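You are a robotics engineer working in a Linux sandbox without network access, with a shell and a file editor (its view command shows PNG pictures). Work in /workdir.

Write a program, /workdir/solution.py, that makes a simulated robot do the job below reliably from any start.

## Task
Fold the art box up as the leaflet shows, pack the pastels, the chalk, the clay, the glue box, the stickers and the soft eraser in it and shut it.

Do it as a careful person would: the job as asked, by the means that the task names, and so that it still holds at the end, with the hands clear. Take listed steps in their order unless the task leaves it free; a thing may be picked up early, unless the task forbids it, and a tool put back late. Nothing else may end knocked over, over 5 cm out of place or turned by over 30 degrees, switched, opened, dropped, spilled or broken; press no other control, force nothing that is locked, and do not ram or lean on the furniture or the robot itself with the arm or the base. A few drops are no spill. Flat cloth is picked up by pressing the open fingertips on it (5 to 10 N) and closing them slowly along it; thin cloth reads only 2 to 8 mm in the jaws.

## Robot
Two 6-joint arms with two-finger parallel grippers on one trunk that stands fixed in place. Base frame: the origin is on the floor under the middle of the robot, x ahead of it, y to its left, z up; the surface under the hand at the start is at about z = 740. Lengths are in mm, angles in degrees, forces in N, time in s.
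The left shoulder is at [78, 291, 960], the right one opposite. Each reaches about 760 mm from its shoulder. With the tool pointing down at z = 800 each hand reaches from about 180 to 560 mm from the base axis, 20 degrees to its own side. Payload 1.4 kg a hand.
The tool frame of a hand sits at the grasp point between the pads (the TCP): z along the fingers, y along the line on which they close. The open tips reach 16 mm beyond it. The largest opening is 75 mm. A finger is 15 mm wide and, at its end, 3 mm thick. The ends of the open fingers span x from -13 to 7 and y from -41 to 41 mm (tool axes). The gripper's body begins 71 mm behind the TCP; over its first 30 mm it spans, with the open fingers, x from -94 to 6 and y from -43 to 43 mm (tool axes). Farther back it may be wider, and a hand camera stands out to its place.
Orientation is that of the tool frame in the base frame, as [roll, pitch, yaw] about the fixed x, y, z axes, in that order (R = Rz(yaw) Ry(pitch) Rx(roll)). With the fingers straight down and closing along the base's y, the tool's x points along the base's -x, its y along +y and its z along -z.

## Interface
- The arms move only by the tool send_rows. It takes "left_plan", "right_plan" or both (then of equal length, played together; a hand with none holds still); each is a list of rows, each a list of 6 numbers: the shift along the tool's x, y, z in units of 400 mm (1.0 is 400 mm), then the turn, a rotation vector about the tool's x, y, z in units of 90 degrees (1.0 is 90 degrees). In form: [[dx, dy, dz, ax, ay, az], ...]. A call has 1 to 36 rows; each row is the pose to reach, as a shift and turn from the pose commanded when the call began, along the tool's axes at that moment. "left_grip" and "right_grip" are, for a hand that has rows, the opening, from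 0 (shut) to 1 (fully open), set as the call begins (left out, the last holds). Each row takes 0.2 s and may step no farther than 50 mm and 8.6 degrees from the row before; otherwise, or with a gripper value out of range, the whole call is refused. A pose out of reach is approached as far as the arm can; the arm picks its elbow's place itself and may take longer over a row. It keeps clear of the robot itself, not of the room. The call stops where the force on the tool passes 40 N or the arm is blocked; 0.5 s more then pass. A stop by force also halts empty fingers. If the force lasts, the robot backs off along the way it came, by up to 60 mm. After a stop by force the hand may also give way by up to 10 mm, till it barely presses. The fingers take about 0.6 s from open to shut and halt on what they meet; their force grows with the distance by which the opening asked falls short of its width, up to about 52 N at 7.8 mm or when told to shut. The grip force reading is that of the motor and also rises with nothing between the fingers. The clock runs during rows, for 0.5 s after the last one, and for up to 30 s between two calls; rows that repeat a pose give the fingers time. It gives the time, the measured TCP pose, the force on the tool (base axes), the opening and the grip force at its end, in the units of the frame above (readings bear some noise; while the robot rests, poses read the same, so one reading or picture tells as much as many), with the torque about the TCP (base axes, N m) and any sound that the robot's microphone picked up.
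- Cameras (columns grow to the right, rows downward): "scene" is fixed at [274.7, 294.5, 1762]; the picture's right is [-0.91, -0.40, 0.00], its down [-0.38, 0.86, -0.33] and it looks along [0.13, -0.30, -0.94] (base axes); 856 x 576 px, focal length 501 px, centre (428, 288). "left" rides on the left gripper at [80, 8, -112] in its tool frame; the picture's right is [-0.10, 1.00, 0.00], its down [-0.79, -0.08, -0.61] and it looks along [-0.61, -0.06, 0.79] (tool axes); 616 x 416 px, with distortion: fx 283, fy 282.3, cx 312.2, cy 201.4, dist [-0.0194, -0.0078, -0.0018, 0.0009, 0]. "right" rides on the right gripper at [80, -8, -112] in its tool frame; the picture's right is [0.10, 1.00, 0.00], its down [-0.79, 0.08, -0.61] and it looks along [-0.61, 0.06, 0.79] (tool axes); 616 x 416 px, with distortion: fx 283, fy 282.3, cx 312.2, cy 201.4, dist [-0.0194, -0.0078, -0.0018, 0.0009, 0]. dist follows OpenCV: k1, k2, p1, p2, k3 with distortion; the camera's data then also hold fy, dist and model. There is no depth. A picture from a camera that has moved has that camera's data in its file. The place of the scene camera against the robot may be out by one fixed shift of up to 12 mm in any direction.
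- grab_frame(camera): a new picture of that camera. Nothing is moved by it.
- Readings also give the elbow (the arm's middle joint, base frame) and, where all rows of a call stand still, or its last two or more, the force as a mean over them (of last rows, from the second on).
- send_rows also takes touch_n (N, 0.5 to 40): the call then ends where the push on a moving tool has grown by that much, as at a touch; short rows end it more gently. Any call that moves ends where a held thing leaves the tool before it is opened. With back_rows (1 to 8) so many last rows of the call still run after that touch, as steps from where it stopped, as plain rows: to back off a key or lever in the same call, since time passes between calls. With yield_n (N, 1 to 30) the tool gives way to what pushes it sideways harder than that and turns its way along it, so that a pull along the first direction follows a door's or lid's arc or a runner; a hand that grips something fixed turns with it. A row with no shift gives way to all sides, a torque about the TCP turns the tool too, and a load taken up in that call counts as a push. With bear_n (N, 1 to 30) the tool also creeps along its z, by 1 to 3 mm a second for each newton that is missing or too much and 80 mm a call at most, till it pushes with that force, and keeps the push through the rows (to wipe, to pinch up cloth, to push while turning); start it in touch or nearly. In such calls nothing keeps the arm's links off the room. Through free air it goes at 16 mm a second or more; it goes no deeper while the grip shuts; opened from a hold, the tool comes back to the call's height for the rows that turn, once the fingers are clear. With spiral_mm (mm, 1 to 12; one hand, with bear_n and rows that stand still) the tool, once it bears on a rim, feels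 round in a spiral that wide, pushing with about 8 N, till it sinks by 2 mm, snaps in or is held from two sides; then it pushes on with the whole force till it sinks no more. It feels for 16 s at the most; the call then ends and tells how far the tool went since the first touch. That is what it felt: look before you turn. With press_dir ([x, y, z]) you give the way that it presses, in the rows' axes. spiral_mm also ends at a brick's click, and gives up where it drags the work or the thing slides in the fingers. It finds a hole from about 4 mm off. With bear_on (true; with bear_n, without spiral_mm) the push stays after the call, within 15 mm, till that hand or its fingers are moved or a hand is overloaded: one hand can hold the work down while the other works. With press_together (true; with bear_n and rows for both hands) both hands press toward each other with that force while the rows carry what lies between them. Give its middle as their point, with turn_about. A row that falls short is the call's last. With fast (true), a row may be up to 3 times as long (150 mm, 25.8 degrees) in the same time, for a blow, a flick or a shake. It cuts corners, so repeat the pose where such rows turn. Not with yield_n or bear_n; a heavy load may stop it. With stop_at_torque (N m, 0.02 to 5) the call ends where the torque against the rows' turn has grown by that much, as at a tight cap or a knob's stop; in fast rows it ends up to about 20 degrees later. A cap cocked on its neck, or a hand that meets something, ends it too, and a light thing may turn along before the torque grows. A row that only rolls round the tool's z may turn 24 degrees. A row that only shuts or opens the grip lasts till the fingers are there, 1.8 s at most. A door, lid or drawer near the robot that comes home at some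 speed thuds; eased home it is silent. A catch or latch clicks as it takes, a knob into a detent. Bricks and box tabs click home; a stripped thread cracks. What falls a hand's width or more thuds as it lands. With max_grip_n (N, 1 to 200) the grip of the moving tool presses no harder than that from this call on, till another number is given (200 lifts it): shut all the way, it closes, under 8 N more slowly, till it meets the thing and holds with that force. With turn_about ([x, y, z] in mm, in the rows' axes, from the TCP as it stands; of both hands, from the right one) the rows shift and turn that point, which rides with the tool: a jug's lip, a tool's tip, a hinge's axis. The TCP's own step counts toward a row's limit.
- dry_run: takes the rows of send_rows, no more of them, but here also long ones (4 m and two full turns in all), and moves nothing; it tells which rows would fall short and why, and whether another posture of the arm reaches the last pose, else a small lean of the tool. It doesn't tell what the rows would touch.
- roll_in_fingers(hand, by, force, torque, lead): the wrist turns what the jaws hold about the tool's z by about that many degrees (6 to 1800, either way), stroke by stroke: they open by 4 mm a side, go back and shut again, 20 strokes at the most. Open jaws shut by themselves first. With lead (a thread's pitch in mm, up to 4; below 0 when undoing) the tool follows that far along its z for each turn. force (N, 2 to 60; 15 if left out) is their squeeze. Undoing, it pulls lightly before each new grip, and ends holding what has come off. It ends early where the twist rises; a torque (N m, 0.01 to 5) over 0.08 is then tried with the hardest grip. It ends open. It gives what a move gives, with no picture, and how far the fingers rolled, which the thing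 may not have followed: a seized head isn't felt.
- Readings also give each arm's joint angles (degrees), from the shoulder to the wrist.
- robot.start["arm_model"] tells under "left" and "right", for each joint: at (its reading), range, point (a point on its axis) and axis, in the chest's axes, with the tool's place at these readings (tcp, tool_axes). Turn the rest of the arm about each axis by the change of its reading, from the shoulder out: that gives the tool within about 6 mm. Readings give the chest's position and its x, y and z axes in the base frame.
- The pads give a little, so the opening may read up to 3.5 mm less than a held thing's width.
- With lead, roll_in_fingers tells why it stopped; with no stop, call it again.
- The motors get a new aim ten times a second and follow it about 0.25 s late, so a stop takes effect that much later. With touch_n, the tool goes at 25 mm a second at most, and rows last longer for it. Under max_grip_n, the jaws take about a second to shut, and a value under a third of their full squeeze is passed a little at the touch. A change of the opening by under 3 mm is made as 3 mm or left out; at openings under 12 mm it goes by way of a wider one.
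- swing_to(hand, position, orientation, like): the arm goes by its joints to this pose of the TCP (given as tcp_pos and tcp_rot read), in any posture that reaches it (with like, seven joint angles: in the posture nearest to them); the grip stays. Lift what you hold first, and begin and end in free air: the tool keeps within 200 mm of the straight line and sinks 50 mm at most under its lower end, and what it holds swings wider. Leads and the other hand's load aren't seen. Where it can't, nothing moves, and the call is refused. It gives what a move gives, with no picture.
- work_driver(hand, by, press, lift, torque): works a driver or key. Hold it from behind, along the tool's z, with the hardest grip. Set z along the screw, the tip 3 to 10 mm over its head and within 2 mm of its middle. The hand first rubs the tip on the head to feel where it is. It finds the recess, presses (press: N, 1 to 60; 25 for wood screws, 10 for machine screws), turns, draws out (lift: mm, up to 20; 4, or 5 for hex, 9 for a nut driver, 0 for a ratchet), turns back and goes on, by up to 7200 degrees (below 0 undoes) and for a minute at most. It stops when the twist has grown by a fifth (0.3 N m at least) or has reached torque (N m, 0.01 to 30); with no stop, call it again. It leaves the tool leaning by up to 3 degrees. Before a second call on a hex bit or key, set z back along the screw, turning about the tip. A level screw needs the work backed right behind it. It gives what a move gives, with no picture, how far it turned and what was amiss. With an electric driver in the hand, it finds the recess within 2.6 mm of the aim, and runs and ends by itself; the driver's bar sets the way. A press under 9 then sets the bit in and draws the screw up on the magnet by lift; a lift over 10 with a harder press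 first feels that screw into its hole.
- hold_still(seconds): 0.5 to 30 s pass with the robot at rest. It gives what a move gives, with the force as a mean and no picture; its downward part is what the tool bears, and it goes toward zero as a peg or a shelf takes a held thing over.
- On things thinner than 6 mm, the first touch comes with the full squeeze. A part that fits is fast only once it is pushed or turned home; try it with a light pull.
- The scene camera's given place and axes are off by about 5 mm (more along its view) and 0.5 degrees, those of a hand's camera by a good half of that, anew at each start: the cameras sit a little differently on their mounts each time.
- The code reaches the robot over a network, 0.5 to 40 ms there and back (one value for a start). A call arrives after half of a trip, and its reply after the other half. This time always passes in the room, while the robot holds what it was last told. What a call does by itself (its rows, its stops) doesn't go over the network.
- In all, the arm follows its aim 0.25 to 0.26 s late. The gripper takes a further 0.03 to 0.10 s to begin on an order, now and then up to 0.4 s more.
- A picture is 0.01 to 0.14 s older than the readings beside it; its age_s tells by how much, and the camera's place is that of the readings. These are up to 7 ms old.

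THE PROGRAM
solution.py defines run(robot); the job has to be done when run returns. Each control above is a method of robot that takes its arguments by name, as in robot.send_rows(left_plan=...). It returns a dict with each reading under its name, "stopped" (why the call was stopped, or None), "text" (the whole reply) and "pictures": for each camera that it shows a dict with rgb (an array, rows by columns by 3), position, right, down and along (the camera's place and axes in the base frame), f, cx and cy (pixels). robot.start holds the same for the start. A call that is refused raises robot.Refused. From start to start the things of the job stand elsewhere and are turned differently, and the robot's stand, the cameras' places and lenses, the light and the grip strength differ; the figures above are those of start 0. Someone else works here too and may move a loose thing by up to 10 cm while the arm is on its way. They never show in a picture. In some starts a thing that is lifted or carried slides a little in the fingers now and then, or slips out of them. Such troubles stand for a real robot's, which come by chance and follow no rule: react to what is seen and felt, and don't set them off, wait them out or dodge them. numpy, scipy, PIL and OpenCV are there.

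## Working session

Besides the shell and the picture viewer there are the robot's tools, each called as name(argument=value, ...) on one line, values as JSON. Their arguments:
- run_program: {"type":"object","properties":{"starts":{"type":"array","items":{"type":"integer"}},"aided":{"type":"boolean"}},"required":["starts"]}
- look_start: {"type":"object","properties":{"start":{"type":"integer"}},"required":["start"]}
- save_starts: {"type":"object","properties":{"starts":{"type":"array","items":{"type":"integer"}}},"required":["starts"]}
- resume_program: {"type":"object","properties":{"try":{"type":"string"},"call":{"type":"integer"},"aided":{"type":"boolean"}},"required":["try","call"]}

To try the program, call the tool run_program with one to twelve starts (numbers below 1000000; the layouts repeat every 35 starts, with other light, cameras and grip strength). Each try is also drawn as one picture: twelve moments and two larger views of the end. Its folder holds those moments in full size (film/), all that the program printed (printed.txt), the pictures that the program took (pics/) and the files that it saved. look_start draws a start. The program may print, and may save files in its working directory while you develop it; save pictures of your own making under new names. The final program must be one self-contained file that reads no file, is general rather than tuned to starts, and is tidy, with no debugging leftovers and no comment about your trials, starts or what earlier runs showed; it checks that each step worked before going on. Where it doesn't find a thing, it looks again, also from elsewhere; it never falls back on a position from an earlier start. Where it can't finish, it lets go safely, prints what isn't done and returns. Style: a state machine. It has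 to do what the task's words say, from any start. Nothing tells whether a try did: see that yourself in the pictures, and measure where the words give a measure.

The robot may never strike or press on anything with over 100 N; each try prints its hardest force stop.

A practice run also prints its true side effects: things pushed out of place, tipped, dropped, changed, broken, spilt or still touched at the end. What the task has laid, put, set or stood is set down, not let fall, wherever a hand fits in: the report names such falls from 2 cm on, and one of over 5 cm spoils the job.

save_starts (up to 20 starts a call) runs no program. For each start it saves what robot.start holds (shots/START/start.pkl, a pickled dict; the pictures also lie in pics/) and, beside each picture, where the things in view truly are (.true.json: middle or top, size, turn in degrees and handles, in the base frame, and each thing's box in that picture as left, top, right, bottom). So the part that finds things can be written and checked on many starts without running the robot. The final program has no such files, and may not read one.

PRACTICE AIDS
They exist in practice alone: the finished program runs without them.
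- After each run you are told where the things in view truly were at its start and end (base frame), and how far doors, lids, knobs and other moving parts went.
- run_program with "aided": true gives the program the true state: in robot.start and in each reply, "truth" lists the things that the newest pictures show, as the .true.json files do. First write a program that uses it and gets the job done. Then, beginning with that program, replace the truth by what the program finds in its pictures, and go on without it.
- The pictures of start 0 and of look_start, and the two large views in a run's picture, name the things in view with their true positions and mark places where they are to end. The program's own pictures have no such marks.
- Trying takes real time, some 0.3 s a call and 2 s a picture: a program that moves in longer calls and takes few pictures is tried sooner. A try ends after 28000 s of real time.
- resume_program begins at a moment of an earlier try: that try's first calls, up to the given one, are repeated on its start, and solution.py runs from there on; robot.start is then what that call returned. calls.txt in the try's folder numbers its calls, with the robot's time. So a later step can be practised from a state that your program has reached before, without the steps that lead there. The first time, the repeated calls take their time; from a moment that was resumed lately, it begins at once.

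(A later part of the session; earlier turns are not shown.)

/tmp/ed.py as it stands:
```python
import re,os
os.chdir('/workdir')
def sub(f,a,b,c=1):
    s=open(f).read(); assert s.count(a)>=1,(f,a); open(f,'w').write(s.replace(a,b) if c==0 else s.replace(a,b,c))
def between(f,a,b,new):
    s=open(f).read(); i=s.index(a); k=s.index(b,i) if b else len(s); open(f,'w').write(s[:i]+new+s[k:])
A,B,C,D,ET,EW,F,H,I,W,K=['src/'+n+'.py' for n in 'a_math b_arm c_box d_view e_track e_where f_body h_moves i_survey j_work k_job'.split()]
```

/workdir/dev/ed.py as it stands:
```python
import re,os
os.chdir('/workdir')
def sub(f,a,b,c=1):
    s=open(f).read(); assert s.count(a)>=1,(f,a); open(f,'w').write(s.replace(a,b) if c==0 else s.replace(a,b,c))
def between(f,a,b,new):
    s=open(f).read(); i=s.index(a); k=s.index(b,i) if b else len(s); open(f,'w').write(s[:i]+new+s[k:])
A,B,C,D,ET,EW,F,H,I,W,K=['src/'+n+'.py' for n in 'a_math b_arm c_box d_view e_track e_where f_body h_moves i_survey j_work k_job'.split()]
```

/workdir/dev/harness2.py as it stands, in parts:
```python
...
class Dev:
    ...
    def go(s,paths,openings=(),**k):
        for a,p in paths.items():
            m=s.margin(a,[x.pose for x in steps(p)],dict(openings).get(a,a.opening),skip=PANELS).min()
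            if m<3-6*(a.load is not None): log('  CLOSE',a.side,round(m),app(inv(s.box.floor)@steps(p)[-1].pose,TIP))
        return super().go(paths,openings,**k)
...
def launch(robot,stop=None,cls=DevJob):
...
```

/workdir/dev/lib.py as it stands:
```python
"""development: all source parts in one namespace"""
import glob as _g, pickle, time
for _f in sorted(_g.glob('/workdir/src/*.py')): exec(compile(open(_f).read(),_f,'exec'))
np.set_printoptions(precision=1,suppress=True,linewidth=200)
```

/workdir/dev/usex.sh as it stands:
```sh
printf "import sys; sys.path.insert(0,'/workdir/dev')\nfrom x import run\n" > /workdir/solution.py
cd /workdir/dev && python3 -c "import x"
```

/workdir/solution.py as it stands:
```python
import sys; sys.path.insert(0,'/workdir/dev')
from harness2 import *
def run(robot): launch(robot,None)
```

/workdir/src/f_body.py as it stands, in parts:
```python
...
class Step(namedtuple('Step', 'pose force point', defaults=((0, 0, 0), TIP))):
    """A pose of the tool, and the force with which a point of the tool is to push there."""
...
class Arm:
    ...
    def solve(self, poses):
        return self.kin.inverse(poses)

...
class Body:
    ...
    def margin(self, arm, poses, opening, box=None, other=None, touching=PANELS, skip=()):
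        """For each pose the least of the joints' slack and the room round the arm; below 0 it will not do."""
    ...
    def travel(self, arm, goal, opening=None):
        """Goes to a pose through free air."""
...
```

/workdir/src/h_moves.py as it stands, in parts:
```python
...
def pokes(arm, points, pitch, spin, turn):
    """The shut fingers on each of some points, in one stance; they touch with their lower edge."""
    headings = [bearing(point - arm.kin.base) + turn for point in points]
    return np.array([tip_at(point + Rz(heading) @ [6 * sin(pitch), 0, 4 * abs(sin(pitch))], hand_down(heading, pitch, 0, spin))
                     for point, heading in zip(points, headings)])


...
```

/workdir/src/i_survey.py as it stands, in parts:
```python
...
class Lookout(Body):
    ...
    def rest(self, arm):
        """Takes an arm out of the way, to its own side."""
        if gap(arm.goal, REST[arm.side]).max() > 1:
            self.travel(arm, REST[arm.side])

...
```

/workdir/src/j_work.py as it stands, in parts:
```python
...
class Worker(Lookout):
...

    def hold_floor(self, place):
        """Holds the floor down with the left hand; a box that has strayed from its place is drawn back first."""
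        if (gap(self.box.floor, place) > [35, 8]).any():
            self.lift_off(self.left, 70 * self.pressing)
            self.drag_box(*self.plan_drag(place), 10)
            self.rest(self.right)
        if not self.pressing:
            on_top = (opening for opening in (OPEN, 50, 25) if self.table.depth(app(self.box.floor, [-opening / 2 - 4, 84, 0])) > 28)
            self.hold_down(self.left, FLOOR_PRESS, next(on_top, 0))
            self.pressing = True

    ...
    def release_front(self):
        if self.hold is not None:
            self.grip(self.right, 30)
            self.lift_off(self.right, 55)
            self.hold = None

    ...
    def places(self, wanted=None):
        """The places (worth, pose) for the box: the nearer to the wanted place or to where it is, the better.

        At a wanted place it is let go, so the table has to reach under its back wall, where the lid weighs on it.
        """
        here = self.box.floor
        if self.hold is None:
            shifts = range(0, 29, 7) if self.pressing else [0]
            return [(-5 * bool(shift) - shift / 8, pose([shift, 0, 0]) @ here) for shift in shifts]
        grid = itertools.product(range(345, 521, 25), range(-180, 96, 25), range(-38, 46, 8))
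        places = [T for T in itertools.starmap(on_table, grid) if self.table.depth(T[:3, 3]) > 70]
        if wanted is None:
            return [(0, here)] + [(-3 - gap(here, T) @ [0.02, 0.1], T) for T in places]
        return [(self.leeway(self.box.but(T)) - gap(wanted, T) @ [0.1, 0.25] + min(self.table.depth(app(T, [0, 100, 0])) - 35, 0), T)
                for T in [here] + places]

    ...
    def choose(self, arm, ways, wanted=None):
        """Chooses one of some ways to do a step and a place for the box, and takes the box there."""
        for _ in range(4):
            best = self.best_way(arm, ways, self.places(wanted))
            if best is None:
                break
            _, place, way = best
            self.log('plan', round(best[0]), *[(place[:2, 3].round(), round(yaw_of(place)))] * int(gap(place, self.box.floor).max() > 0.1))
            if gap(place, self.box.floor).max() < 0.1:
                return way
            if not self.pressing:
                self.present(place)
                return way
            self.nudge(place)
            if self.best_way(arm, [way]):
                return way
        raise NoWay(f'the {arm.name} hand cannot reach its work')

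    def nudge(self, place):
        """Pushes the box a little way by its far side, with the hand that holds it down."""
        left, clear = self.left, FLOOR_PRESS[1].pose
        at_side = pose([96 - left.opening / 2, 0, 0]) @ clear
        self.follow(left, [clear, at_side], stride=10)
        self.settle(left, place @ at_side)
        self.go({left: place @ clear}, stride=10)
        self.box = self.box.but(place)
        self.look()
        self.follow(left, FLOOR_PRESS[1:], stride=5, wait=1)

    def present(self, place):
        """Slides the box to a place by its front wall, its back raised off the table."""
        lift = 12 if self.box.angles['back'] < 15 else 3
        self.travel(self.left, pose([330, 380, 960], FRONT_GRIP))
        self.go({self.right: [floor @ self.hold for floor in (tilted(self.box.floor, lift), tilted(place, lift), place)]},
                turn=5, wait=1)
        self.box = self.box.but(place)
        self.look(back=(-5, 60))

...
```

View /tmp/m.png

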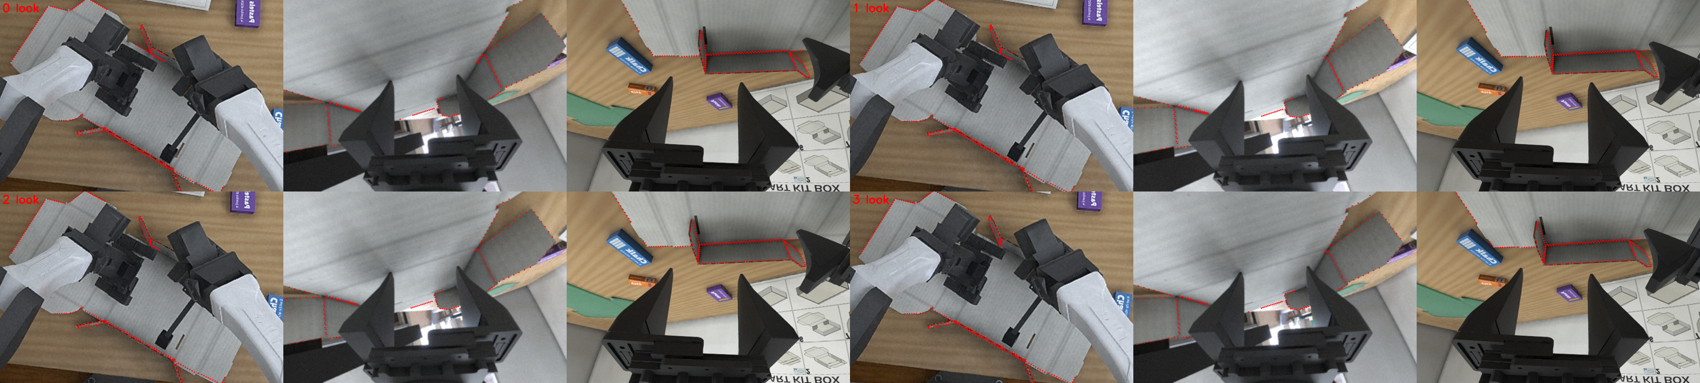

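```bash
cd /workdir; for f in runs/0[678]*/log.txt; do awk -v f=$(basename $(dirname $f)) '/^==/{st=$2} st=="raise_sides"||st=="front_ears"||st=="hook_side"{ if ($1=="plan") printf("%s ", $0); if ($1=="SNAP" && $3=="look") printf("->%s %s %s | ", $5,$6,$7); if ($1=="SNAP" && $3 ~ /front_ear/) printf("{%s %s %s} ", $5,$6,$NF)} END{print f}' $f; done | sed 's/array//g' | grep "(" | cut -c1-330; echo; ls runs/0[678]*/log.txt | wc -l; grep -n "def ear_ways" -A22 src/h_moves.py
```

```text
plan 7 plan 12 {[379. -81.] ffe=86} plan -32 {[379. -82.] nfe=29} plan 5 (([393., -82.]), -10) ->[380. -83.] -10 | {[379. -82.] nfe=86} 069_start15
plan 7 plan 12 {[ 375. ffe=75} plan -35 {[ 375. nfe=29} plan -11 {[ 374. nfe=50} plan -11 {[ 374. nfe=52} plan -11 {[ 374. nfe=54} plan -11 {[ 374. nfe=56} plan 0 (([ 373., -150.]), -17) ->[ 372. -145.] | {[ 372. nfe=82} 069_start4
plan 7 plan 12 {[ 392. ffe=86} plan -28 {[ 392. nfe=26/29} plan 5 (([ 406., -126.]), -18) ->[ 398. -127.] | {[ 397. nfe=86} 073_start7
plan -1 plan 10 {[ 375. ffe=86} plan -8 (([ 396., -178.]), -3) ->[ 388. -176.] | plan -3 (([ 401., -189.]), -3) ->[ 392. -185.] | plan -3 (([ 399., -197.]), -4) ->[ 393. -190.] | plan -3 (([ 400., -201.]), -4) ->[ 396. -196.] | plan -2 (([ 402., -206.]), -4) ->[ 395. -199.] | ->[ 387. -164.] | plan -1 (([ 401., -176.]), 0) ->[ 3
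plan 7 plan 12 {[ 388. ffe=86} plan -30 {[ 388. nfe=28} plan 4 (([ 409., -139.]), -19) ->[ 401. -137.] | {[ 401. nfe=86} 075_start2107
plan 7 plan 12 {[395. -1.] ffe=86} plan -17 {[394. -1.] nfe=52} plan 4 (([415., -13.]), -21) ->[395. -2.] -21 | {[395. -2.] nfe=86} 075_start2118
plan 7 plan 12 {[ 396. ffe=86} plan -26 {[ 396. nfe=28} plan 5 (([ 410., -127.]), -15) ->[ 397. -126.] | {[ 396. nfe=87} 075_start2120
plan 7 plan 12 {[396. -81.] ffe=86} plan -26 {[395. -82.] nfe=29} plan 5 (([409., -82.]), -15) ->[396. -82.] -15 | {[395. -82.] nfe=86} 075_start2122
plan 7 plan 12 {[ 383. ffe=87} plan -30 {[ 383. nfe=29} plan 3 (([ 404., -106.]), -17) ->[ 384. -106.] | {[ 383. nfe=86} 075_start2125
plan 7 plan 12 {[394. -83.] ffe=86} plan -26 {[394. -84.] nfe=31} plan 5 (([408., -84.]), -10) ->[395. -85.] -10 | {[394. -84.] nfe=86} 075_start2126
plan 7 plan 12 {[397. -34.] ffe=89/85} plan -21 {[396. -35.] nfe=42} plan 5 (([410., -35.]), -16) ->[398. -35.] -16 | {[396. -34.] nfe=86} 075_start2132
plan 7 plan 12 {[393. -95.] ffe=86} plan -26 {[393. -95.] nfe=27} plan 5 (([407., -95.]), -15) ->[394. -96.] -15 | {[393. -95.] nfe=86} 075_start2133
plan 7 plan 12 {[ 388. ffe=86} plan -31 (([ 402., -126.]), -21) ->[ 400. -127.] | {[ 399. nfe=42} plan 2 (([ 420., -128.]), -21) ->[ 417. -129.] | {[ 418. nfe=92/85} 078_start2209
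plan 7 plan 12 {[ 395. ffe=85} plan -28 {[ 395. nfe=29} plan 4 (([ 416., -126.]), -17) ->[ 410. -127.] | {[ 410. nfe=87} 078_start2212
plan 7 plan 12 {[398. -82.] ffe=87} plan -22 {[398. -82.] nfe=42} plan 5 (([412., -82.]), -20) ->[399. -82.] -20 | plan 5 (([413., -82.]), -20) ->[400. -83.] -20 | plan 5 (([414., -83.]), -20) ->[401. -82.] -20 | plan 5 (([415., -82.]), -20) ->[410. -83.] -21 | {[410. -82.] nfe=85} 078_start2221
plan 7 plan 12 {[ 391. ffe=86} plan -28 {[ 390. nfe=42} plan -1 (([ 411., -126.]), -19) ->[ 405. -128.] | plan 5 (([ 419., -128.]), -19) ->[ 417. -129.] | {[ 417. nfe=86} 078_start2244
plan 7 plan 12 {[ 395. ffe=86} plan -28 {[ 394. nfe=29} plan 4 (([ 415., -140.]), -18) ->[ 414. -140.] | {[ 414. nfe=87} 078_start2247
plan 7 plan 12 {[394. -67.] ffe=90/85} plan -22 {[394. -68.] nfe=41} plan 0 (([401., -68.]), -20) ->[394. -68.] -20 | plan 0 (([408., -56.]), -20) ->[399. -62.] -20 | {[399. -62.] nfe=86} 081_start2316
plan 7 plan 12 {[395. -48.] ffe=87} plan -22 {[394. -49.] nfe=41} plan 5 (([408., -49.]), -20) ->[395. -49.] -20 | {[395. -49.] nfe=86} 081_start2318
plan 7 plan 12 {[393. -53.] ffe=86} plan -23 {[393. -54.] nfe=42} plan 5 (([407., -54.]), -15) ->[394. -55.] -15 | plan 5 (([408., -55.]), -15) ->[395. -55.] -15 | {[394. -54.] nfe=86} 081_start2322
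plan 7 plan 12 {[394. -94.] ffe=86} plan -26 {[393. -96.] nfe=43/29} {[394. -96.] nfe=31} plan 5 (([408., -96.]), -16) ->[397. -92.] -16 | {[394. -91.] nfe=66/85} {[394. -91.] nfe=84} {[394. -91.] nfe=85} 081_start2323
plan 7 plan 12 {[392. -33.] ffe=87} plan -19 {[391. -34.] nfe=41} plan 5 (([405., -34.]), -15) ->[393. -34.] -15 | plan 5 (([407., -34.]), -15) ->[393. -34.] -15 | plan 5 (([407., -34.]), -15) ->[396. -35.] -15 | {[395. -34.] nfe=86} 081_start2325
plan 7 plan 12 {[393. -52.] ffe=86} plan -23 {[393. -53.] nfe=42} plan 5 (([407., -53.]), -15) ->[394. -52.] -15 | plan 5 (([408., -52.]), -15) ->[395. -52.] -15 | plan 5 (([409., -52.]), -15) ->[399. -52.] -15 | {[398. -52.] nfe=85} 087_start2418
plan 7 plan 12 {[ 396. ffe=86} plan -28 {[ 395. nfe=30} plan 5 (([ 409., -110.]), -10) ->[ 397. -109.] | {[ 396. nfe=86} 087_start2428
plan 7 plan 12 {[394. -63.] ffe=87} plan -24 {[394. -63.] nfe=42} plan 5 (([408., -63.]), -15) ->[395. -63.] -15 | plan 5 (([409., -63.]), -15) ->[396. -63.] -15 | {[394. -63.] nfe=86} 087_start2432
plan 7 plan 12 {[395. -2.] ffe=86} plan -18 {[395. -2.] nfe=52/49} plan 4 (([409.,  -2.]), -20) ->[396. -2.] -20 | plan 5 (([410.,  -2.]), -20) ->[396. -3.] -20 | plan 5 (([410.,  -3.]), -20) ->[398. -2.] -20 | plan 5 (([412.,  -2.]), -20) ->[407. -2.] -21 | {[406. -2.] nfe=86} 087_start2433
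plan 7 plan 12 {[ 393. ffe=86} plan -28 {[ 393. nfe=31} plan 4 (([ 407., -130.]), -16) ->[ 395. -131.] | plan 5 (([ 409., -131.]), -16) ->[ 396. -132.] | {[ 394. nfe=87} 087_start2435
plan 7 plan 12 {[392. -79.] ffe=86} plan -27 {[392. -80.] nfe=31} plan 5 (([406., -80.]), -15) ->[393. -80.] -15 | plan 5 (([407., -80.]), -15) ->[394. -80.] -15 | plan 5 (([408., -80.]), -15) ->[396. -79.] -15 | {[395. -79.] nfe=86} 087_start2437
plan 7 plan 12 {[392. -64.] ffe=86} plan -26 {[393. -65.] nfe=31} plan 5 (([407., -65.]), -10) ->[394. -65.] -10 | {[392. -65.] nfe=86} 087_start2444
plan 7 plan 12 {[397. -95.] ffe=86} plan -26 {[396. -96.] nfe=30} plan 6 (([403., -96.]), -15) ->[397. -96.] -15 | {[396. -95.] nfe=88} 087_start2448

109
199:def ear_ways(box, ear, ends=(146, 140, 100, 85, 70)):
200-    """The ways to twist an ear in: all at once, or only part of the way."""
201-    box, upward = placed(box), np.sign(box[ear][2, 1])
202-    now = box.angles[ear]
203-    return [fold_way(ear, pinch(43, 7 * upward, slant * upward, camera), (end - 146) / 2 - lead / 4,
204-                     course(box.but(**{ear: now + lead}), {ear: end}, {ear: let_go_at(end)}))
205-            for slant in (78, 90, 105) for camera in (1, -1) for lead in (0, 10) for end in ends if end > now + 45]
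206-
207-
208-FLOOR_PRESS = press_path(0, 78, aim([0.2, -0.7, -1], [0, 1, 0]), 20)
209-
210-
211-def sweep_way(box, ear, lean, camera):
212-    """One finger sweeps an ear round into the box, and the jaws press it flat on its side wall."""
213-    box = placed(box)
214-    side, end = np.sign(box[ear][:2, 3])
215-    R = aim([0, -sin(lean) * end, -cos(lean)], [0, camera * end, 0])
216-    start = min(box.angles[ear], 20)
217-    stages = [(start, 24, 62)] + [(angle, 11, 62) for angle in np.linspace(start, 135, 9)]
218-    path = []
219-    for angle, clear, opening in stages:
220-        frame, point = box.but(**{ear: angle})[ear], (-7, np.sign(-side * R[0, 1]) * (opening / 2 + 5), TIP[2] - 18)
221-        push = 0.5 + max(angle, 0) / 150 if clear < 20 else 0
```

```bash
cd /workdir/dev; cat > /tmp/e.py <<'EOF'
from ed import *
between(W,"    def nudge(self, place):","    def present(self, place):","")
sub(W,"self.nudge(place)","self.hold_floor(place, leeway=0)")
sub(W,"def hold_floor(self, place):","def hold_floor(self, place, leeway=(35, 8)):")
sub(W,"a box that has strayed from its place is drawn back first","a box that is too far from its place is drawn there first")
sub(W,"if (gap(self.box.floor, place) > [35, 8]).any():","if (gap(self.box.floor, place) > leeway).any():")
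sub(W,"shifts = range(0, 29, 7) if self.pressing else [0]","shifts = (0, 14, 21, 28) if self.pressing else [0]")
EOF
PYTHONPATH=. python3 /tmp/e.py; grep -n "def choose" -A32 ../src/j_work.py; grep -n "def between" -A8 ed.py; python3 mk2.py raise_front; grep -n "nudge" *.py ../src/*.py | head; grep -n "== front_ears" ../runs/087_start24{18,33,35,37,44}/log.txt ../runs/075_start21{07,25}/log.txt ../runs/069_start4/log.txt; grep -n "plan 5 (arr\|plan -8 (arr" ../runs/07*/log.txt | head -30
```

```text
198:    def choose(self, arm, ways, wanted=None):
199-        """Chooses one of some ways to do a step and a place for the box, and takes the box there."""
200-        for _ in range(4):
201-            best = self.best_way(arm, ways, self.places(wanted))
202-            if best is None:
203-                break
204-            _, place, way = best
205-            self.log('plan', round(best[0]), *[(place[:2, 3].round(), round(yaw_of(place)))] * int(gap(place, self.box.floor).max() > 0.1))
206-            if gap(place, self.box.floor).max() < 0.1:
207-                return way
208-            if not self.pressing:
209-                self.present(place)
210-                return way
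211-            self.hold_floor(place, leeway=0)
212-            if self.best_way(arm, [way]):
213-                return way
214-        raise NoWay(f'the {arm.name} hand cannot reach its work')
215-
216-    def present(self, place):
217-        """Slides the box to a place by its front wall, its back raised off the table."""
218-        lift = 12 if self.box.angles['back'] < 15 else 3
219-        self.travel(self.left, pose([330, 380, 960], FRONT_GRIP))
220-        self.go({self.right: [floor @ self.hold for floor in (tilted(self.box.floor, lift), tilted(place, lift), place)]},
221-                turn=5, wait=1)
222-        self.box = self.box.but(place)
223-        self.look(back=(-5, 60))
224-
225-    def slip_over(self, arm, grip):
226-        self.travel(arm, grip @ pose([0, 0, -FOLD_ENTRY]), FOLD_OPENING)
227-        self.go({arm: grip}, wait=1)
228-
229-    def fold(self, arm, panel, ways, dwell=0):
230-        """Grips a panel, takes the box through the states of one of the ways, and lets go.
5:def between(f,a,b,new):
6-    s=open(f).read(); i=s.index(a); k=s.index(b,i) if b else len(s); open(f,'w').write(s[:i]+new+s[k:])
7-A,B,C,D,ET,EW,F,H,I,W,K=['src/'+n+'.py' for n in 'a_math b_arm c_box d_view e_track e_where f_body h_moves i_survey j_work k_job'.split()]
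e1.py:174:# the floor is held where the table is under it, and can be nudged
e1.py:189:''','''            self.nudge(place) if self.pressing else self.present(place)
e1.py:192:    def nudge(self, place):
e3.py:59:# nudges may push loose things
e9.py:39:            self.nudge(place)
e9.py:44:    def nudge(self, place):
p_.py:7:between(W,'    def nudge(self, place):','    def present(self, place):','''    def nudge(self, place):
../runs/087_start2418/log.txt:48:== front_ears at call 150, 294 s, cpu 0.0
../runs/087_start2418/log.txt:54:== front_ears at call 163, 320 s, cpu 0.8
../runs/087_start2418/log.txt:61:== front_ears at call 175, 338 s, cpu 1.0
../runs/087_start2418/log.txt:78:== front_ears at call 203, 402 s, cpu 3.2
../runs/087_start2433/log.txt:42:== front_ears at call 128, 259 s, cpu 0.0
../runs/087_start2433/log.txt:48:== front_ears at call 141, 284 s, cpu 0.6
../runs/087_start2433/log.txt:54:== front_ears at call 153, 302 s, cpu 0.7
../runs/087_start2433/log.txt:75:== front_ears at call 186, 372 s, cpu 3.5
../runs/087_start2435/log.txt:47:== front_ears at call 144, 278 s, cpu 0.0
../runs/087_start2435/log.txt:53:== front_ears at call 157, 304 s, cpu 0.7
../runs/087_start2435/log.txt:59:== front_ears at call 169, 322 s, cpu 0.7
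../runs/087_start2435/log.txt:73:== front_ears at call 192, 375 s, cpu 2.0
../runs/087_start2437/log.txt:51:== front_ears at call 147, 290 s, cpu 0.0
../runs/087_start2437/log.txt:57:== front_ears at call 160, 315 s, cpu 0.7
../runs/087_start2437/log.txt:63:== front_ears at call 172, 333 s, cpu 0.7
../runs/087_start2437/log.txt:81:== front_ears at call 200, 397 s, cpu 2.5
../runs/087_start2444/log.txt:31:== front_ears at call 113, 230 s, cpu 0.0
../runs/087_start2444/log.txt:37:== front_ears at call 126, 256 s, cpu 0.6
../runs/087_start2444/log.txt:43:== front_ears at call 138, 273 s, cpu 0.7
../runs/087_start2444/log.txt:53:== front_ears at call 156, 315 s, cpu 1.3
../runs/075_start2107/log.txt:49:== front_ears at call 173, 322 s, cpu 0.0
../runs/075_start2107/log.txt:55:== front_ears at call 186, 349 s, cpu 0.5
../runs/075_start2107/log.txt:62:== front_ears at call 198, 367 s, cpu 0.5
../runs/075_start2107/log.txt:70:== front_ears at call 216, 408 s, cpu 1.1
../runs/075_start2125/log.txt:43:== front_ears at call 130, 260 s, cpu 0.0
../runs/075_start2125/log.txt:49:== front_ears at call 143, 286 s, cpu 0.5
../runs/075_start2125/log.txt:56:== front_ears at call 155, 303 s, cpu 0.7
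../runs/075_start2125/log.txt:69:== front_ears at call 173, 345 s, cpu 1.9
../runs/069_start4/log.txt:44:== front_ears at call 148, 295 s, cpu 0.0
../runs/069_start4/log.txt:51:== front_ears at call 161, 321 s, cpu 0.5
../runs/069_start4/log.txt:57:== front_ears at call 173, 340 s, cpu 0.6
../runs/069_start4/log.txt:63:== front_ears at call 185, 359 s, cpu 0.7
../runs/069_start4/log.txt:69:== front_ears at call 197, 373 s, cpu 0.7
../runs/069_start4/log.txt:75:== front_ears at call 209, 388 s, cpu 0.7
../runs/069_start4/log.txt:81:== front_ears at call 221, 403 s, cpu 0.7
../runs/069_start4/log.txt:88:== front_ears at call 233, 418 s, cpu 0.8
../runs/069_start4/log.txt:95:== front_ears at call 248, 446 s, cpu 0.9
../runs/069_start4/log.txt:103:== front_ears at call 269, 493 s, cpu 1.4
../runs/073_start7/log.txt:63:plan 5 (array([ 406., -126.]), -18)
../runs/073_start7/log.txt:88:plan 5 (array([ 370., -180.]), 18)
../runs/075_start2104/log.txt:63:plan -8 (array([ 396., -178.]), -3)
../runs/075_start2107/log.txt:88:plan 5 (array([ 370., -180.]), 18)
../runs/075_start2107/log.txt:97:plan 5 (array([ 395., -180.]), -14)
../runs/075_start2118/log.txt:131:plan 5 (array([445., -55.]), -6)
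../runs/075_start2120/log.txt:54:plan 5 (array([ 410., -127.]), -15)
../runs/075_start2122/log.txt:63:plan 5 (array([409., -82.]), -15)
../runs/075_start2122/log.txt:140:plan 5 (array([ 395., -105.]), -14)
../runs/075_start2126/log.txt:45:plan 5 (array([408., -84.]), -10)
../runs/075_start2132/log.txt:71:plan 5 (array([410., -35.]), -16)
../runs/075_start2133/log.txt:94:plan 5 (array([407., -95.]), -15)
../runs/078_start2209/log.txt:111:plan 5 (array([ 420., -130.]), 26)
../runs/078_start2212/log.txt:95:plan 5 (array([ 445., -130.]), -6)
../runs/078_start2215/log.txt:105:plan 5 (array([ 395., -180.]), -14)
../runs/078_start2221/log.txt:74:plan 5 (array([412., -82.]), -20)
../runs/078_start2221/log.txt:78:plan 5 (array([413., -82.]), -20)
../runs/078_start2221/log.txt:82:plan 5 (array([414., -83.]), -20)
../runs/078_start2221/log.txt:86:plan 5 (array([415., -82.]), -20)
../runs/078_start2221/log.txt:113:plan 5 (array([ 370., -155.]), 18)
../runs/078_start2221/log.txt:159:plan 5 (array([ 395., -105.]), -14)
../runs/078_start2244/log.txt:89:plan 5 (array([ 419., -128.]), -19)
../runs/078_start2244/log.txt:113:plan 5 (array([ 420., -130.]), 26)
../runs/078_start2247/log.txt:96:plan 5 (array([ 420., -155.]), 26)
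../runs/078_start2247/log.txt:105:plan 5 (array([ 445., -130.]), -6)
```

resume_program(try="087_start2418", call=175, aided=true)

```text
start 2418: the program ran to its end; ended at 403 s after 31 calls; force stops 0; side effects: art box is still touched; picture: runs/103_start2418/film.png
truly, at the start (base frame, mm): art box middle [386.0, -65.0, 741.0], turned 33.0 degrees; pastels middle [287.0, 365.0, 748.0], turned -161.0 degrees; art box inside top [385.0, -63.0, 743.0], turned 33.0 degrees; chalk middle [549.0, 138.0, 750.0], turned 64.0 degrees; clay middle [525.0, 376.0, 749.0], turned 152.0 degrees; glue box middle [523.0, -315.0, 750.0], turned -30.0 degrees; stickers middle [295.0, -345.0, 750.0], turned -108.0 degrees; soft eraser middle [560.0, -407.0, 748.0], turned -45.0 degrees; art box left front ear middle [340.0, -229.0, 741.0], turned to -0.0 degrees (shut 90.0, open 0.0); art box lid middle [266.0, 121.0, 741.0], turned to -0.0 degrees (shut 90.0, open 0.0); art box right lid wing middle [363.0, 188.0, 741.0], turned to 0.0 degrees (shut 90.0, open 0.0); art box left side middle [278.0, -134.0, 741.0], turned to 0.0 degrees (shut 90.0, open 0.0); art box back wall middle [325.0, 30.0, 741.0], turned to -0.0 degrees (shut 90.0, open 0.0); art box lid flap middle [210.0, 208.0, 741.0], turned to 0.0 degrees (shut 90.0, open 0.0); art box front wall middle [448.0, -160.0, 741.0], turned to -0.0 degrees (shut 90.0, open 0.0); art box right back ear middle [433.0, 99.0, 741.0], turned to 0.0 degrees (shut 90.0, open 0.0)
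truly, at the end (base frame, mm): art box middle [409.0, -51.0, 741.0], turned -15.0 degrees; art box inside top [409.0, -50.0, 743.0], turned -15.0 degrees; chalk middle [406.0, 440.0, 750.0], turned 90.0 degrees; clay middle [525.0, 376.0, 749.0], turned 152.0 degrees; glue box middle [523.0, -315.0, 750.0], turned -30.0 degrees; stickers middle [295.0, -345.0, 750.0], turned -108.0 degrees; soft eraser middle [560.0, -407.0, 748.0], turned -45.0 degrees; art box back wall middle [438.0, 58.0, 741.0], turned to 0.0 degrees (shut 90.0, open 0.0); art box left back ear middle [320.0, 82.0, 768.0], turned to -39.5 degrees (shut 90.0, open 0.0); art box right back ear middle [552.0, 20.0, 768.0], turned to -38.7 degrees (shut 90.0, open 0.0); art box lid middle [466.0, 162.0, 742.0], turned to -0.0 degrees (shut 90.0, open 0.0); art box left side middle [310.0, -25.0, 768.0], turned to 88.9 degrees (shut 90.0, open 0.0); art box left front ear middle [316.0, -115.0, 769.0], turned to 85.1 degrees (shut 90.0, open 0.0); art box right side middle [506.0, -78.0, 768.0], turned to 90.4 degrees (shut 90.0, open 0.0); art box wall top middle [371.0, -190.0, 742.0], turned to 0.1 degrees (shut 90.0, open 0.0); art box front wall middle [379.0, -161.0, 742.0], turned to -0.0 degrees (shut 90.0, open 0.0)
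truly, parts that move: art box left front ear turns from 90 (shut) to 0 (open) degrees: -0 at the start, -78.3 to 144.9 on the way, 85.1 at the end; art box lid turns from 90 (shut) to 0 (open) degrees: -0 at the start, -0 to -0 on the way, -0 at the end; art box right lid wing turns from 90 (shut) to 0 (open) degrees: 0 at the start, 0 to 1.4 on the way, 1.3 at the end; art box left side turns from 90 (shut) to 0 (open) degrees: 0 at the start, 0 to 161.2 on the way, 88.9 at the end; art box back wall turns from 90 (shut) to 0 (open) degrees: -0 at the start, -0 to 2.7 on the way, 0 at the end; art box lid flap turns from 90 (shut) to 0 (open) degrees: 0 at the start, 0 to 0 on the way, 0 at the end; art box front wall turns from 90 (shut) to 0 (open) degrees: -0 at the start, -0 to 2.4 on the way, -0 at the end; art box right back ear turns from 90 (shut) to 0 (open) degrees: 0 at the start, -74.9 to 0 on the way, -38.7 at the end
```

```bash
cd /workdir; cut -c1-200 runs/103_*/log.txt; grep -n "==" runs/075_start2104/log.txt | head -20
```

```text
resume /workdir/runs/087_start2418/k2_front_ears_338.00.pkl 338.0
plan 5 (array([407., -53.]), -15)
  poked: l tip [ -1.9 279.4   0.4] err [-0.8 -2.4 -1. ] [-0.1  0.3 -0.2] F [ 1.7  0.1 12.3] w 0.0
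  poked: r tip [  -1.6 -115.7    1.1] err [-1.7  0.6 -0.3] [-0.   0.4  0.2] F [-0.8  0.2 12.1] w 0.0
  drawn: l tip [ 14.6 284.5   0.4] err [-1.2 -1.7 -1. ] [-0.1 -0.2 -0.2] F [-4.4 -2.7  8.7] w 0.0
  drawn: r tip [  13.9 -111.7    0.8] err [-3.1  0.1 -0.6] [-0.1  0.3  0.5] F [-5.5 -2.  10.7] w 0.0
SNAP 0 look 0.87 [409. -53.] -15 err [-0.2  0.1  0.2] tilt 0 
  grip: r tip [ -74.  -113.    35.1] err [-0.6  2.3  1.2] [ 0.4 -0.   0.1] F [-0.9 -0.6  2.1] w 2.0
  bent: r tip [-78.4 -49.6  34.7] err [-0.3 -2.1  0.9] [-0.3  0.5 -0.6] F [0.4 0.2 1.6] w 2.0
SNAP 1 near_front_ear 0.82 [408. -53.] -15 err [-1.   0.1  0.1] tilt 0 nfe=85
  evidence [[44.0, 55.0]]
== front_ears at call 203, 402 s, cpu 2.1
== raise_front at call 203, 402 s, cpu 0.0
4:== plan_work at call 73, 113 s, cpu 24.9
13:== drag_blank at call 93, 165 s, cpu 10.1
21:== drag_blank at call 109, 199 s, cpu 0.8
29:== drag_blank at call 128, 232 s, cpu 0.9
37:== drag_blank at call 146, 261 s, cpu 0.8
39:== hook_side at call 151, 266 s, cpu 0.4
45:== carry_blank at call 167, 304 s, cpu 0.6
49:== raise_sides at call 176, 321 s, cpu 0.5
52:== raise_sides at call 188, 359 s, cpu 0.6
55:== raise_sides at call 196, 377 s, cpu 0.5
56:== front_ears at call 196, 377 s, cpu 0.0
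62:== front_ears at call 209, 403 s, cpu 0.5
66:== recover at call 214, 416 s, cpu 0.9
71:== front_ears at call 227, 433 s, cpu 0.7
76:== recover at call 235, 459 s, cpu 0.9
80:== front_ears at call 247, 478 s, cpu 0.9
85:== recover at call 255, 504 s, cpu 1.1
90:== front_ears at call 267, 522 s, cpu 1.0
95:== recover at call 275, 548 s, cpu 1.2
100:== front_ears at call 287, 567 s, cpu 1.0
```

```bash
cd /workdir/dev; cat > x.py <<'EOF'
from harness2 import *
class X(DevJob):
    n=0
    def lower_lid(self):
        self.n+=1
        if self.n==1:
            self.rest(self.left); self.release_front()
            flat=self.box.but(back=0)
            spot=app(flat['lid'],[70,0,CARD/2]); top=app(self.box['lid'],[70,0,CARD/2])
            options=[pokes(self.left,[spot],*st)[0] for st in STANCES]
            T=max(options,key=lambda T:min(self.margin(self.left,[up(T,90),up(T,130)],0).min(),self.left.solve(T)[1],10))
            self.travel(self.left,up(T,130),0)
            self.go({self.left:[up(T,60),T,Step(T,10*DOWN)]},stride=6,wait=30)
            self.go({self.left:[T,up(T,130)]},stride=6)
        if self.n==2:
            self.box=self.box.but(back=90,lid=90)
            return 'check_lid'
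        return super().lower_lid()
def run(robot): launch(robot,None,X)
EOF
sh usex.sh; cat harness2.py | sed -n 1,200p | grep -n "def launch" -A40
```

```text
123:def launch(robot,stop=None,cls=DevJob):
124-    t=robot.start.get('time_s',0); ck=None; mock=type(robot).__name__=='Mock'
125-    if t>0:
126-        best=min(glob.glob('/workdir/runs/*/k2_*.pkl'),key=lambda f:(round(abs(float(f.split('_')[-1][:-4])-t),1),-os.path.getmtime(f)))
127-        ck=pickle.load(open(best,'rb')); log('resume',best,t)
128-    if ck is None:
129-        j=cls(Count(robot,0)); state=getattr(j,'first','survey')
130-    else:
131-        j=cls.__new__(cls); j.__dict__.update(visits=Counter(),working='survey',draws=Counter()); j.__dict__.update(ck['d']); j.robot=Count(robot,ck['n']); state=ck['state']
132-        if j.table is not None and j.table.clearance.shape!=GRID.shape[:2]: j.table.clearance=np.pad(j.table.clearance,((GRID.shape[0]-len(j.table.clearance),0),(0,0)),'edge')
133-    j.n=0; j.mock=mock; robot_job[0]=j
134-    def shout(*a):
135-        import sys
136-        e=sys.exc_info()[1]; log('PRINT',*a)
137-        if e is not None and not isinstance(e,Trouble) and type(e).__name__!='Refused':
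138-            if mock: raise e
139-            log('PRINT CRASH',traceback.format_exc())
140-    import lib; lib.print=shout
141-    try:
142-        while state and state!=stop:
143-            t0=time.process_time()
144-            state=j.step(state) if state in STATES else getattr(j,state)()
145-            if not mock: pickle.dump(dict(d={k:v for k,v in j.__dict__.items() if k not in('robot','views','see')},n=j.robot.last,state=state),open(f'k2_{state}_{j.t:.2f}.pkl','wb'))
146-            log(f'== {state} at call {j.robot.last}, {j.t:.0f} s, cpu {time.process_time()-t0:.1f}')
147-            if j.visits['recover']>MAXREC: break
148-    except Exception:
149-        log(''.join(traceback.format_exc().splitlines(True)[3:]))
150-        if mock: raise
151-MAXREC=5
152-robot_job=[None]
153-def _copy(v):
154-    o=View.__new__(View); o.__dict__.update(v.__dict__); return o
155-View.__copy__=_copy
```

```bash
cd /workdir/dev; sed -i 's/self\.n\b/self.tests/g; s/^    n=0/    tests=0/' x.py; sh usex.sh; grep -n tests x.py
```

```text
3:    tests=0
5:        self.tests+=1
6:        if self.tests==1:
15:        if self.tests==2:
```

resume_program(try="102_start3018", call=603, aided=true)

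```text
start 3018: the program ran to its end; ended at 1102 s after 73 calls; force stops 1, the hardest at 40 N; side effects: art chalk was dropped, not set down; chalk was let fall 19 cm into its place; picture: runs/104_start3018/film.png
truly, at the start (base frame, mm): art box middle [410.0, -90.0, 741.0], turned 152.0 degrees; pastels middle [650.0, 228.0, 748.0], turned -2.0 degrees; art box inside top [409.0, -92.0, 743.0], turned 152.0 degrees; chalk middle [373.0, 310.0, 750.0], turned -175.0 degrees; clay middle [471.0, 400.0, 749.0], turned -46.0 degrees; glue box middle [653.0, -434.0, 750.0], turned -18.0 degrees; stickers middle [511.0, -399.0, 750.0], turned -99.0 degrees; soft eraser middle [573.0, -313.0, 748.0], turned -29.0 degrees; art box lid flap middle [258.0, -377.0, 741.0], turned to 0.0 degrees (shut 90.0, open 0.0); art box lid middle [306.0, -286.0, 741.0], turned to 0.0 degrees (shut 90.0, open 0.0); art box left lid wing middle [408.0, -344.0, 741.0], turned to 0.0 degrees (shut 90.0, open 0.0); art box right lid wing middle [201.0, -234.0, 741.0], turned to 0.0 degrees (shut 90.0, open 0.0); art box back wall middle [357.0, -190.0, 741.0], turned to -0.0 degrees (shut 90.0, open 0.0); art box left back ear middle [470.0, -250.0, 741.0], turned to 0.0 degrees (shut 90.0, open 0.0); art box right back ear middle [244.0, -130.0, 741.0], turned to 0.0 degrees (shut 90.0, open 0.0)
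truly, at the end (base frame, mm): art box middle [375.0, 29.0, 741.0], turned 170.0 degrees; pastels middle [558.0, 145.0, 748.0], turned 6.0 degrees; art box inside top [374.0, 27.0, 743.0], turned 170.0 degrees; chalk middle [330.0, 294.0, 750.0], turned 180.0 degrees; clay middle [344.0, 78.0, 752.0], turned -7.0 degrees; glue box middle [421.0, 19.0, 753.0], turned 80.0 degrees; stickers middle [416.0, 17.0, 773.0], turned -12.0 degrees; soft eraser middle [449.0, -473.0, 748.0], turned -9.0 degrees; art box right lid wing middle [244.0, -158.0, 813.0], turned to 91.4 degrees (shut 90.0, open 0.0); art box lid flap middle [326.0, -250.0, 846.0], turned to 76.6 degrees (shut 90.0, open 0.0); art box right back ear middle [289.0, -40.0, 768.0], turned to 90.5 degrees (shut 90.0, open 0.0); art box right side middle [275.0, 46.0, 768.0], turned to 89.7 degrees (shut 90.0, open 0.0); art box lid middle [338.0, -179.0, 793.0], turned to -0.6 degrees (shut 90.0, open 0.0); art box left lid wing middle [434.0, -191.0, 813.0], turned to 91.7 degrees (shut 90.0, open 0.0); art box back wall middle [355.0, -81.0, 752.0], turned to 22.9 degrees (shut 90.0, open 0.0); art box wall top middle [389.0, 111.0, 795.0], turned to 89.7 degrees (shut 90.0, open 0.0)
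truly, parts that move: art box lid flap turns from 90 (shut) to 0 (open) degrees: 0 at the start, -2.1 to 149.2 on the way, 76.6 at the end; art box lid turns from 90 (shut) to 0 (open) degrees: 0 at the start, -0.8 to 2.1 on the way, -0.6 at the end; art box left lid wing turns from 90 (shut) to 0 (open) degrees: 0 at the start, -0.2 to 155.8 on the way, 91.7 at the end; art box right lid wing turns from 90 (shut) to 0 (open) degrees: 0 at the start, 0 to 155.1 on the way, 91.4 at the end; art box back wall turns from 90 (shut) to 0 (open) degrees: -0 at the start, -0.3 to 23 on the way, 22.9 at the end; art box left back ear turns from 90 (shut) to 0 (open) degrees: 0 at the start, -38.9 to 172 on the way, 90.5 at the end; art box right back ear turns from 90 (shut) to 0 (open) degrees: 0 at the start, -40 to 172 on the way, 90.5 at the end; art box left front ear turns from 90 (shut) to 0 (open) degrees: 85.6 at the start, 85.3 to 90 on the way, 89.6 at the end
```

```bash
cd /workdir; grep -v "^  evid" runs/104_*/log.txt | cut -c1-200
```

```text
resume /workdir/runs/081_start2318/k2_press_lid_1038.50.pkl 1037.9
  OFF left [383.7  29.7] call 627 [-3.7 12.1 98.8 70.8 93.7 -1.8] [ 35.4  40.9 101.8  21.   72.   50.2]
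  OFF right [198.3  35.3] call 627 [ 40.8   6.9 102.2  55.5  87.8  41.1] [ 8.3 45.9 90.5 51.9 49.6 -2.5]
  out: l tip [ 22.1 363.2 193.1] err [ 24.4 377.6 134.2] [35.2 -1.9 -9.1] F [-0.3  0.1  0.3] w 74.8
  OFF left [390.4  29.9] call 628 [ -4.7  12.1 100.4  69.2  96.1  -2.7] [ 35.4  42.  102.4  21.1  73.1  49.9]
  pressed: l tip [ 22.  375.9 186.5] err [ 24.2 390.3 131.5] [37.5 -1.8 -8.9] F [ 0.1 -0.2 -0.3] w 74.8
  OFF left [361.   30.1] call 629 [ 0.1 12.9 91.7 76.2 86.7  0.8] [35.4 37.2 99.7 20.  68.  51.2]
  CLOSE left -2 [ 25.3 319.8 278.9]
PRINT press_lid: a pose is out of reach of the right arm
== recover at call 629, 1052 s, cpu 0.0
   >> ['left hand out of reach, approached as far as the arm can: row 6 (row 6: joint 4 at its end (1 is at the shoulder); short by 13.0 mm and 2.0 degrees)']
   >> ['right hand out of reach, approached as far as the arm can: row 3 (row 3: joint 4 at its end (1 is at the shoulder); short by 12.0 mm and 1.0 degrees)']
   >> ['left hand out of reach, approached as far as the arm can: row 1 (row 1: joint 4 at its end (1 is at the shoulder); short by 15.0 mm and 2.0 degrees)']
   >> ['left hand out of reach, approached as far as the arm can: row 1 (row 1: joint 4 at its end (1 is at the shoulder); short by 14.0 mm and 0.0 degrees)']
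   >> ['left hand out of reach, approached as far as the arm can: row 1 (row 1: joint 4 at its end (1 is at the shoulder); short by 28.0 mm and 0.0 degrees)']
   >> ['right hand out of reach, approached as far as the arm can: row 1 (row 1: joint 4 at its end (1 is at the shoulder); short by 35.0 mm and 3.0 degrees)']
   >> ['right hand out of reach, approached as far as the arm can: row 1 (row 1: joint 4 at its end (1 is at the shoulder); short by 14.0 mm and 0.0 degrees)']
   >> ['right hand out of reach, approached as far as the arm can: row 1 (row 1: joint 4 at its end (1 is at the shoulder); short by 38.0 mm and 0.0 degrees)']
SNAP 0 back lid flap near_wing far_wing 0.72 [373. -26.] 11 err [-1.5  5.4  0.3] tilt 0 top=85/90 back=24 lid=-1 flap=75 fw=111/92 nw=92
   >> ['right hand out of reach, approached as far as the arm can: row 1 (row 1: joint 4 at its end (1 is at the shoulder); short by 13.0 mm and 4.0 degrees)']
   >> ['right hand out of reach, approached as far as the arm can: row 1 (row 1: joint 4 at its end (1 is at the shoulder); short by 24.0 mm and 0.0 degrees)']
   >> ['right hand out of reach, approached as far as the arm can: row 1 (row 1: joint 4 at its end (1 is at the shoulder); short by 33.0 mm and 0.0 degrees)']
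PRINT recover: the right arm does not get where it should
== recover at call 643, 1063 s, cpu 1.3
  CLOSE right 0 [-147.7  123.   241.7]
   >> ['left hand out of reach, approached as far as the arm can: row 1 (row 1: joint 4 at its end (1 is at the shoulder); short by 24.0 mm and 4.0 degrees)']
  CLOSE left 0 [ 41.9 347.7 268.3]
   >> ['right hand out of reach, approached as far as the arm can: row 1 (row 1: joint 4 at its end (1 is at the shoulder); short by 24.0 mm and 2.0 degrees)']
   >> ['left hand out of reach, approached as far as the arm can: row 1 (row 1: joint 4 at its end (1 is at the shoulder); short by 15.0 mm and 2.0 degrees)']
   >> ['left hand out of reach, approached as far as the arm can: row 1 (row 1: joint 4 at its end (1 is at the shoulder); short by 14.0 mm and 0.0 degrees)']
   >> ['left hand out of reach, approached as far as the arm can: row 1 (row 1: joint 4 at its end (1 is at the shoulder); short by 26.0 mm and 0.0 degrees)']
   >> ['right hand out of reach, approached as far as the arm can: row 1 (row 1: joint 4 at its end (1 is at the shoulder); short by 38.0 mm and 4.0 degrees)']
   >> ['right hand out of reach, approached as far as the arm can: row 1 (row 1: joint 4 at its end (1 is at the shoulder); short by 34.0 mm and 0.0 degrees)']
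   >> ['right hand out of reach, approached as far as the arm can: row 1 (row 1: joint 4 at its end (1 is at the shoulder); short by 36.0 mm and 0.0 degrees)']
SNAP 1 back lid flap near_wing far_wing 0.80 [363. -29.] 10 err [-11.7   4.    0.2] tilt 0 back=22 lid=1 flap=76 fw=90 nw=92
   >> ['right hand out of reach, approached as far as the arm can: row 1 (row 1: joint 4 at its end (1 is at the shoulder); short by 27.0 mm and 8.0 degrees)']
   >> ['right hand out of reach, approached as far as the arm can: row 1 (row 1: joint 4 at its end (1 is at the shoulder); short by 18.0 mm and 0.0 degrees)']
   >> ['right hand out of reach, approached as far as the arm can: row 1 (row 1: joint 4 at its end (1 is at the shoulder); short by 16.0 mm and 0.0 degrees)']
PRINT recover: the right arm does not get where it should
== recover at call 657, 1073 s, cpu 1.3
  CLOSE right 0 [-142.4  122.2  242. ]
   >> ['left hand out of reach, approached as far as the arm can: row 1 (row 1: joint 4 at its end (1 is at the shoulder); short by 24.0 mm and 4.0 degrees)']
  CLOSE left 0 [ 48.1 352.7 276.4]
   >> ['right hand out of reach, approached as far as the arm can: row 1 (row 1: joint 4 at its end (1 is at the shoulder); short by 23.0 mm and 2.0 degrees)']
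   >> ['left hand out of reach, approached as far as the arm can: row 1 (row 1: joint 4 at its end (1 is at the shoulder); short by 33.0 mm and 4.0 degrees)']
   >> ['left hand out of reach, approached as far as the arm can: row 1 (row 1: joint 4 at its end (1 is at the shoulder); short by 16.0 mm and 0.0 degrees)']
   >> ['left hand out of reach, approached as far as the arm can: row 1 (row 1: joint 4 at its end (1 is at the shoulder); short by 5.0 mm and 0.0 degrees)']
   >> ['right hand out of reach, approached as far as the arm can: row 1 (row 1: joint 4 at its end (1 is at the shoulder); short by 36.0 mm and 3.0 degrees)']
   >> ['right hand out of reach, approached as far as the arm can: row 1 (row 1: joint 4 at its end (1 is at the shoulder); short by 29.0 mm and 0.0 degrees)']
   >> ['right hand out of reach, approached as far as the arm can: row 1 (row 1: joint 4 at its end (1 is at the shoulder); short by 16.0 mm and 0.0 degrees)']
SNAP 2 back lid flap near_wing far_wing 0.79 [363. -30.] 10 err [-12.    3.5  -0. ] tilt 0 back=22 lid=0 flap=76 fw=91 nw=92
   >> ['right hand out of reach, approached as far as the arm can: row 1 (row 1: joint 4 at its end (1 is at the shoulder); short by 25.0 mm and 7.0 degrees)']
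   >> ['right hand out of reach, approached as far as the arm can: row 1 (row 1: joint 4 at its end (1 is at the shoulder); short by 15.0 mm and 0.0 degrees)']
   >> ['right hand out of reach, approached as far as the arm can: row 1 (row 1: joint 4 at its end (1 is at the shoulder); short by 15.0 mm and 0.0 degrees)']
PRINT recover: the right arm does not get where it should
== recover at call 671, 1083 s, cpu 1.2
  CLOSE right 0 [-145.7  119.1  245.7]
   >> ['left hand out of reach, approached as far as the arm can: row 1 (row 1: joint 4 at its end (1 is at the shoulder); short by 21.0 mm and 4.0 degrees)']
  CLOSE left 0 [ 47.5 357.  283.4]
   >> ['right hand out of reach, approached as far as the arm can: row 1 (row 1: joint 4 at its end (1 is at the shoulder); short by 22.0 mm and 2.0 degrees)']
   >> ['left hand out of reach, approached as far as the arm can: row 1 (row 1: joint 4 at its end (1 is at the shoulder); short by 34.0 mm and 4.0 degrees)']
   >> ['left hand out of reach, approached as far as the arm can: row 1 (row 1: joint 4 at its end (1 is at the shoulder); short by 16.0 mm and 0.0 degrees)']
   >> ['left hand out of reach, approached as far as the arm can: row 1 (row 1: joint 4 at its end (1 is at the shoulder); short by 14.0 mm and 0.0 degrees)']
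   >> ['right hand out of reach, approached as far as the arm can: row 1 (row 1: joint 4 at its end (1 is at the shoulder); short by 36.0 mm and 3.0 degrees)']
   >> ['right hand out of reach, approached as far as the arm can: row 1 (row 1: joint 4 at its end (1 is at the shoulder); short by 29.0 mm and 0.0 degrees)']
   >> ['right hand out of reach, approached as far as the arm can: row 1 (row 1: joint 4 at its end (1 is at the shoulder); short by 8.0 mm and 0.0 degrees)']
SNAP 3 back lid flap near_wing far_wing 0.79 [362. -30.] 10 err [-12.5   3.4   0.2] tilt 0 back=21 lid=1 flap=77 fw=91 nw=92
   >> ['right hand out of reach, approached as far as the arm can: row 1 (row 1: joint 4 at its end (1 is at the shoulder); short by 13.0 mm and 4.0 degrees)']
   >> ['right hand out of reach, approached as far as the arm can: row 1 (row 1: joint 4 at its end (1 is at the shoulder); short by 9.0 mm and 0.0 degrees)']
   >> ['right hand out of reach, approached as far as the arm can: row 1 (row 1: joint 4 at its end (1 is at the shoulder); short by 31.0 mm and 0.0 degrees)']
PRINT recover: the right arm does not get where it should
== recover at call 685, 1092 s, cpu 1.3
  CLOSE right 0 [-148.3  118.5  247.6]
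   >> ['left hand out of reach, approached as far as the arm can: row 1 (row 1: joint 4 at its end (1 is at the shoulder); short by 22.0 mm and 4.0 degrees)']
  CLOSE left 0 [ 48.1 364.  292.1]
   >> ['right hand out of reach, approached as far as the arm can: row 1 (row 1: joint 4 at its end (1 is at the shoulder); short by 24.0 mm and 2.0 degrees)']
   >> ['left hand out of reach, approached as far as the arm can: row 1 (row 1: joint 4 at its end (1 is at the shoulder); short by 31.0 mm and 4.0 degrees)']
   >> ['left hand out of reach, approached as far as the arm can: row 1 (row 1: joint 4 at its end (1 is at the shoulder); short by 15.0 mm and 0.0 degrees)']
   >> ['left hand out of reach, approached as far as the arm can: row 1 (row 1: joint 4 at its end (1 is at the shoulder); short by 32.0 mm and 0.0 degrees)']
   >> ['right hand out of reach, approached as far as the arm can: row 1 (row 1: joint 4 at its end (1 is at the shoulder); short by 42.0 mm and 4.0 degrees)']
   >> ['right hand out of reach, approached as far as the arm can: row 1 (row 1: joint 4 at its end (1 is at the shoulder); short by 14.0 mm and 0.0 degrees)']
   >> ['right hand out of reach, approached as far as the arm can: row 1 (row 1: joint 4 at its end (1 is at the shoulder); short by 9.0 mm and 0.0 degrees)']
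SNAP 4 back lid flap near_wing far_wing 0.80 [362. -30.] 10 err [-12.6   3.3   0.1] tilt 0 top=84/90 back=21 lid=1 flap=78 fw=92 nw=91
   >> ['right hand out of reach, approached as far as the arm can: row 1 (row 1: joint 4 at its end (1 is at the shoulder); short by 10.0 mm and 4.0 degrees)']
   >> ['right hand out of reach, approached as far as the arm can: row 1 (row 1: joint 4 at its end (1 is at the shoulder); short by 9.0 mm and 0.0 degrees)']
   >> ['right hand out of reach, approached as far as the arm can: row 1 (row 1: joint 4 at its end (1 is at the shoulder); short by 30.0 mm and 0.0 degrees)']
PRINT recover: the right arm does not get where it should
== recover at call 699, 1102 s, cpu 1.3
```

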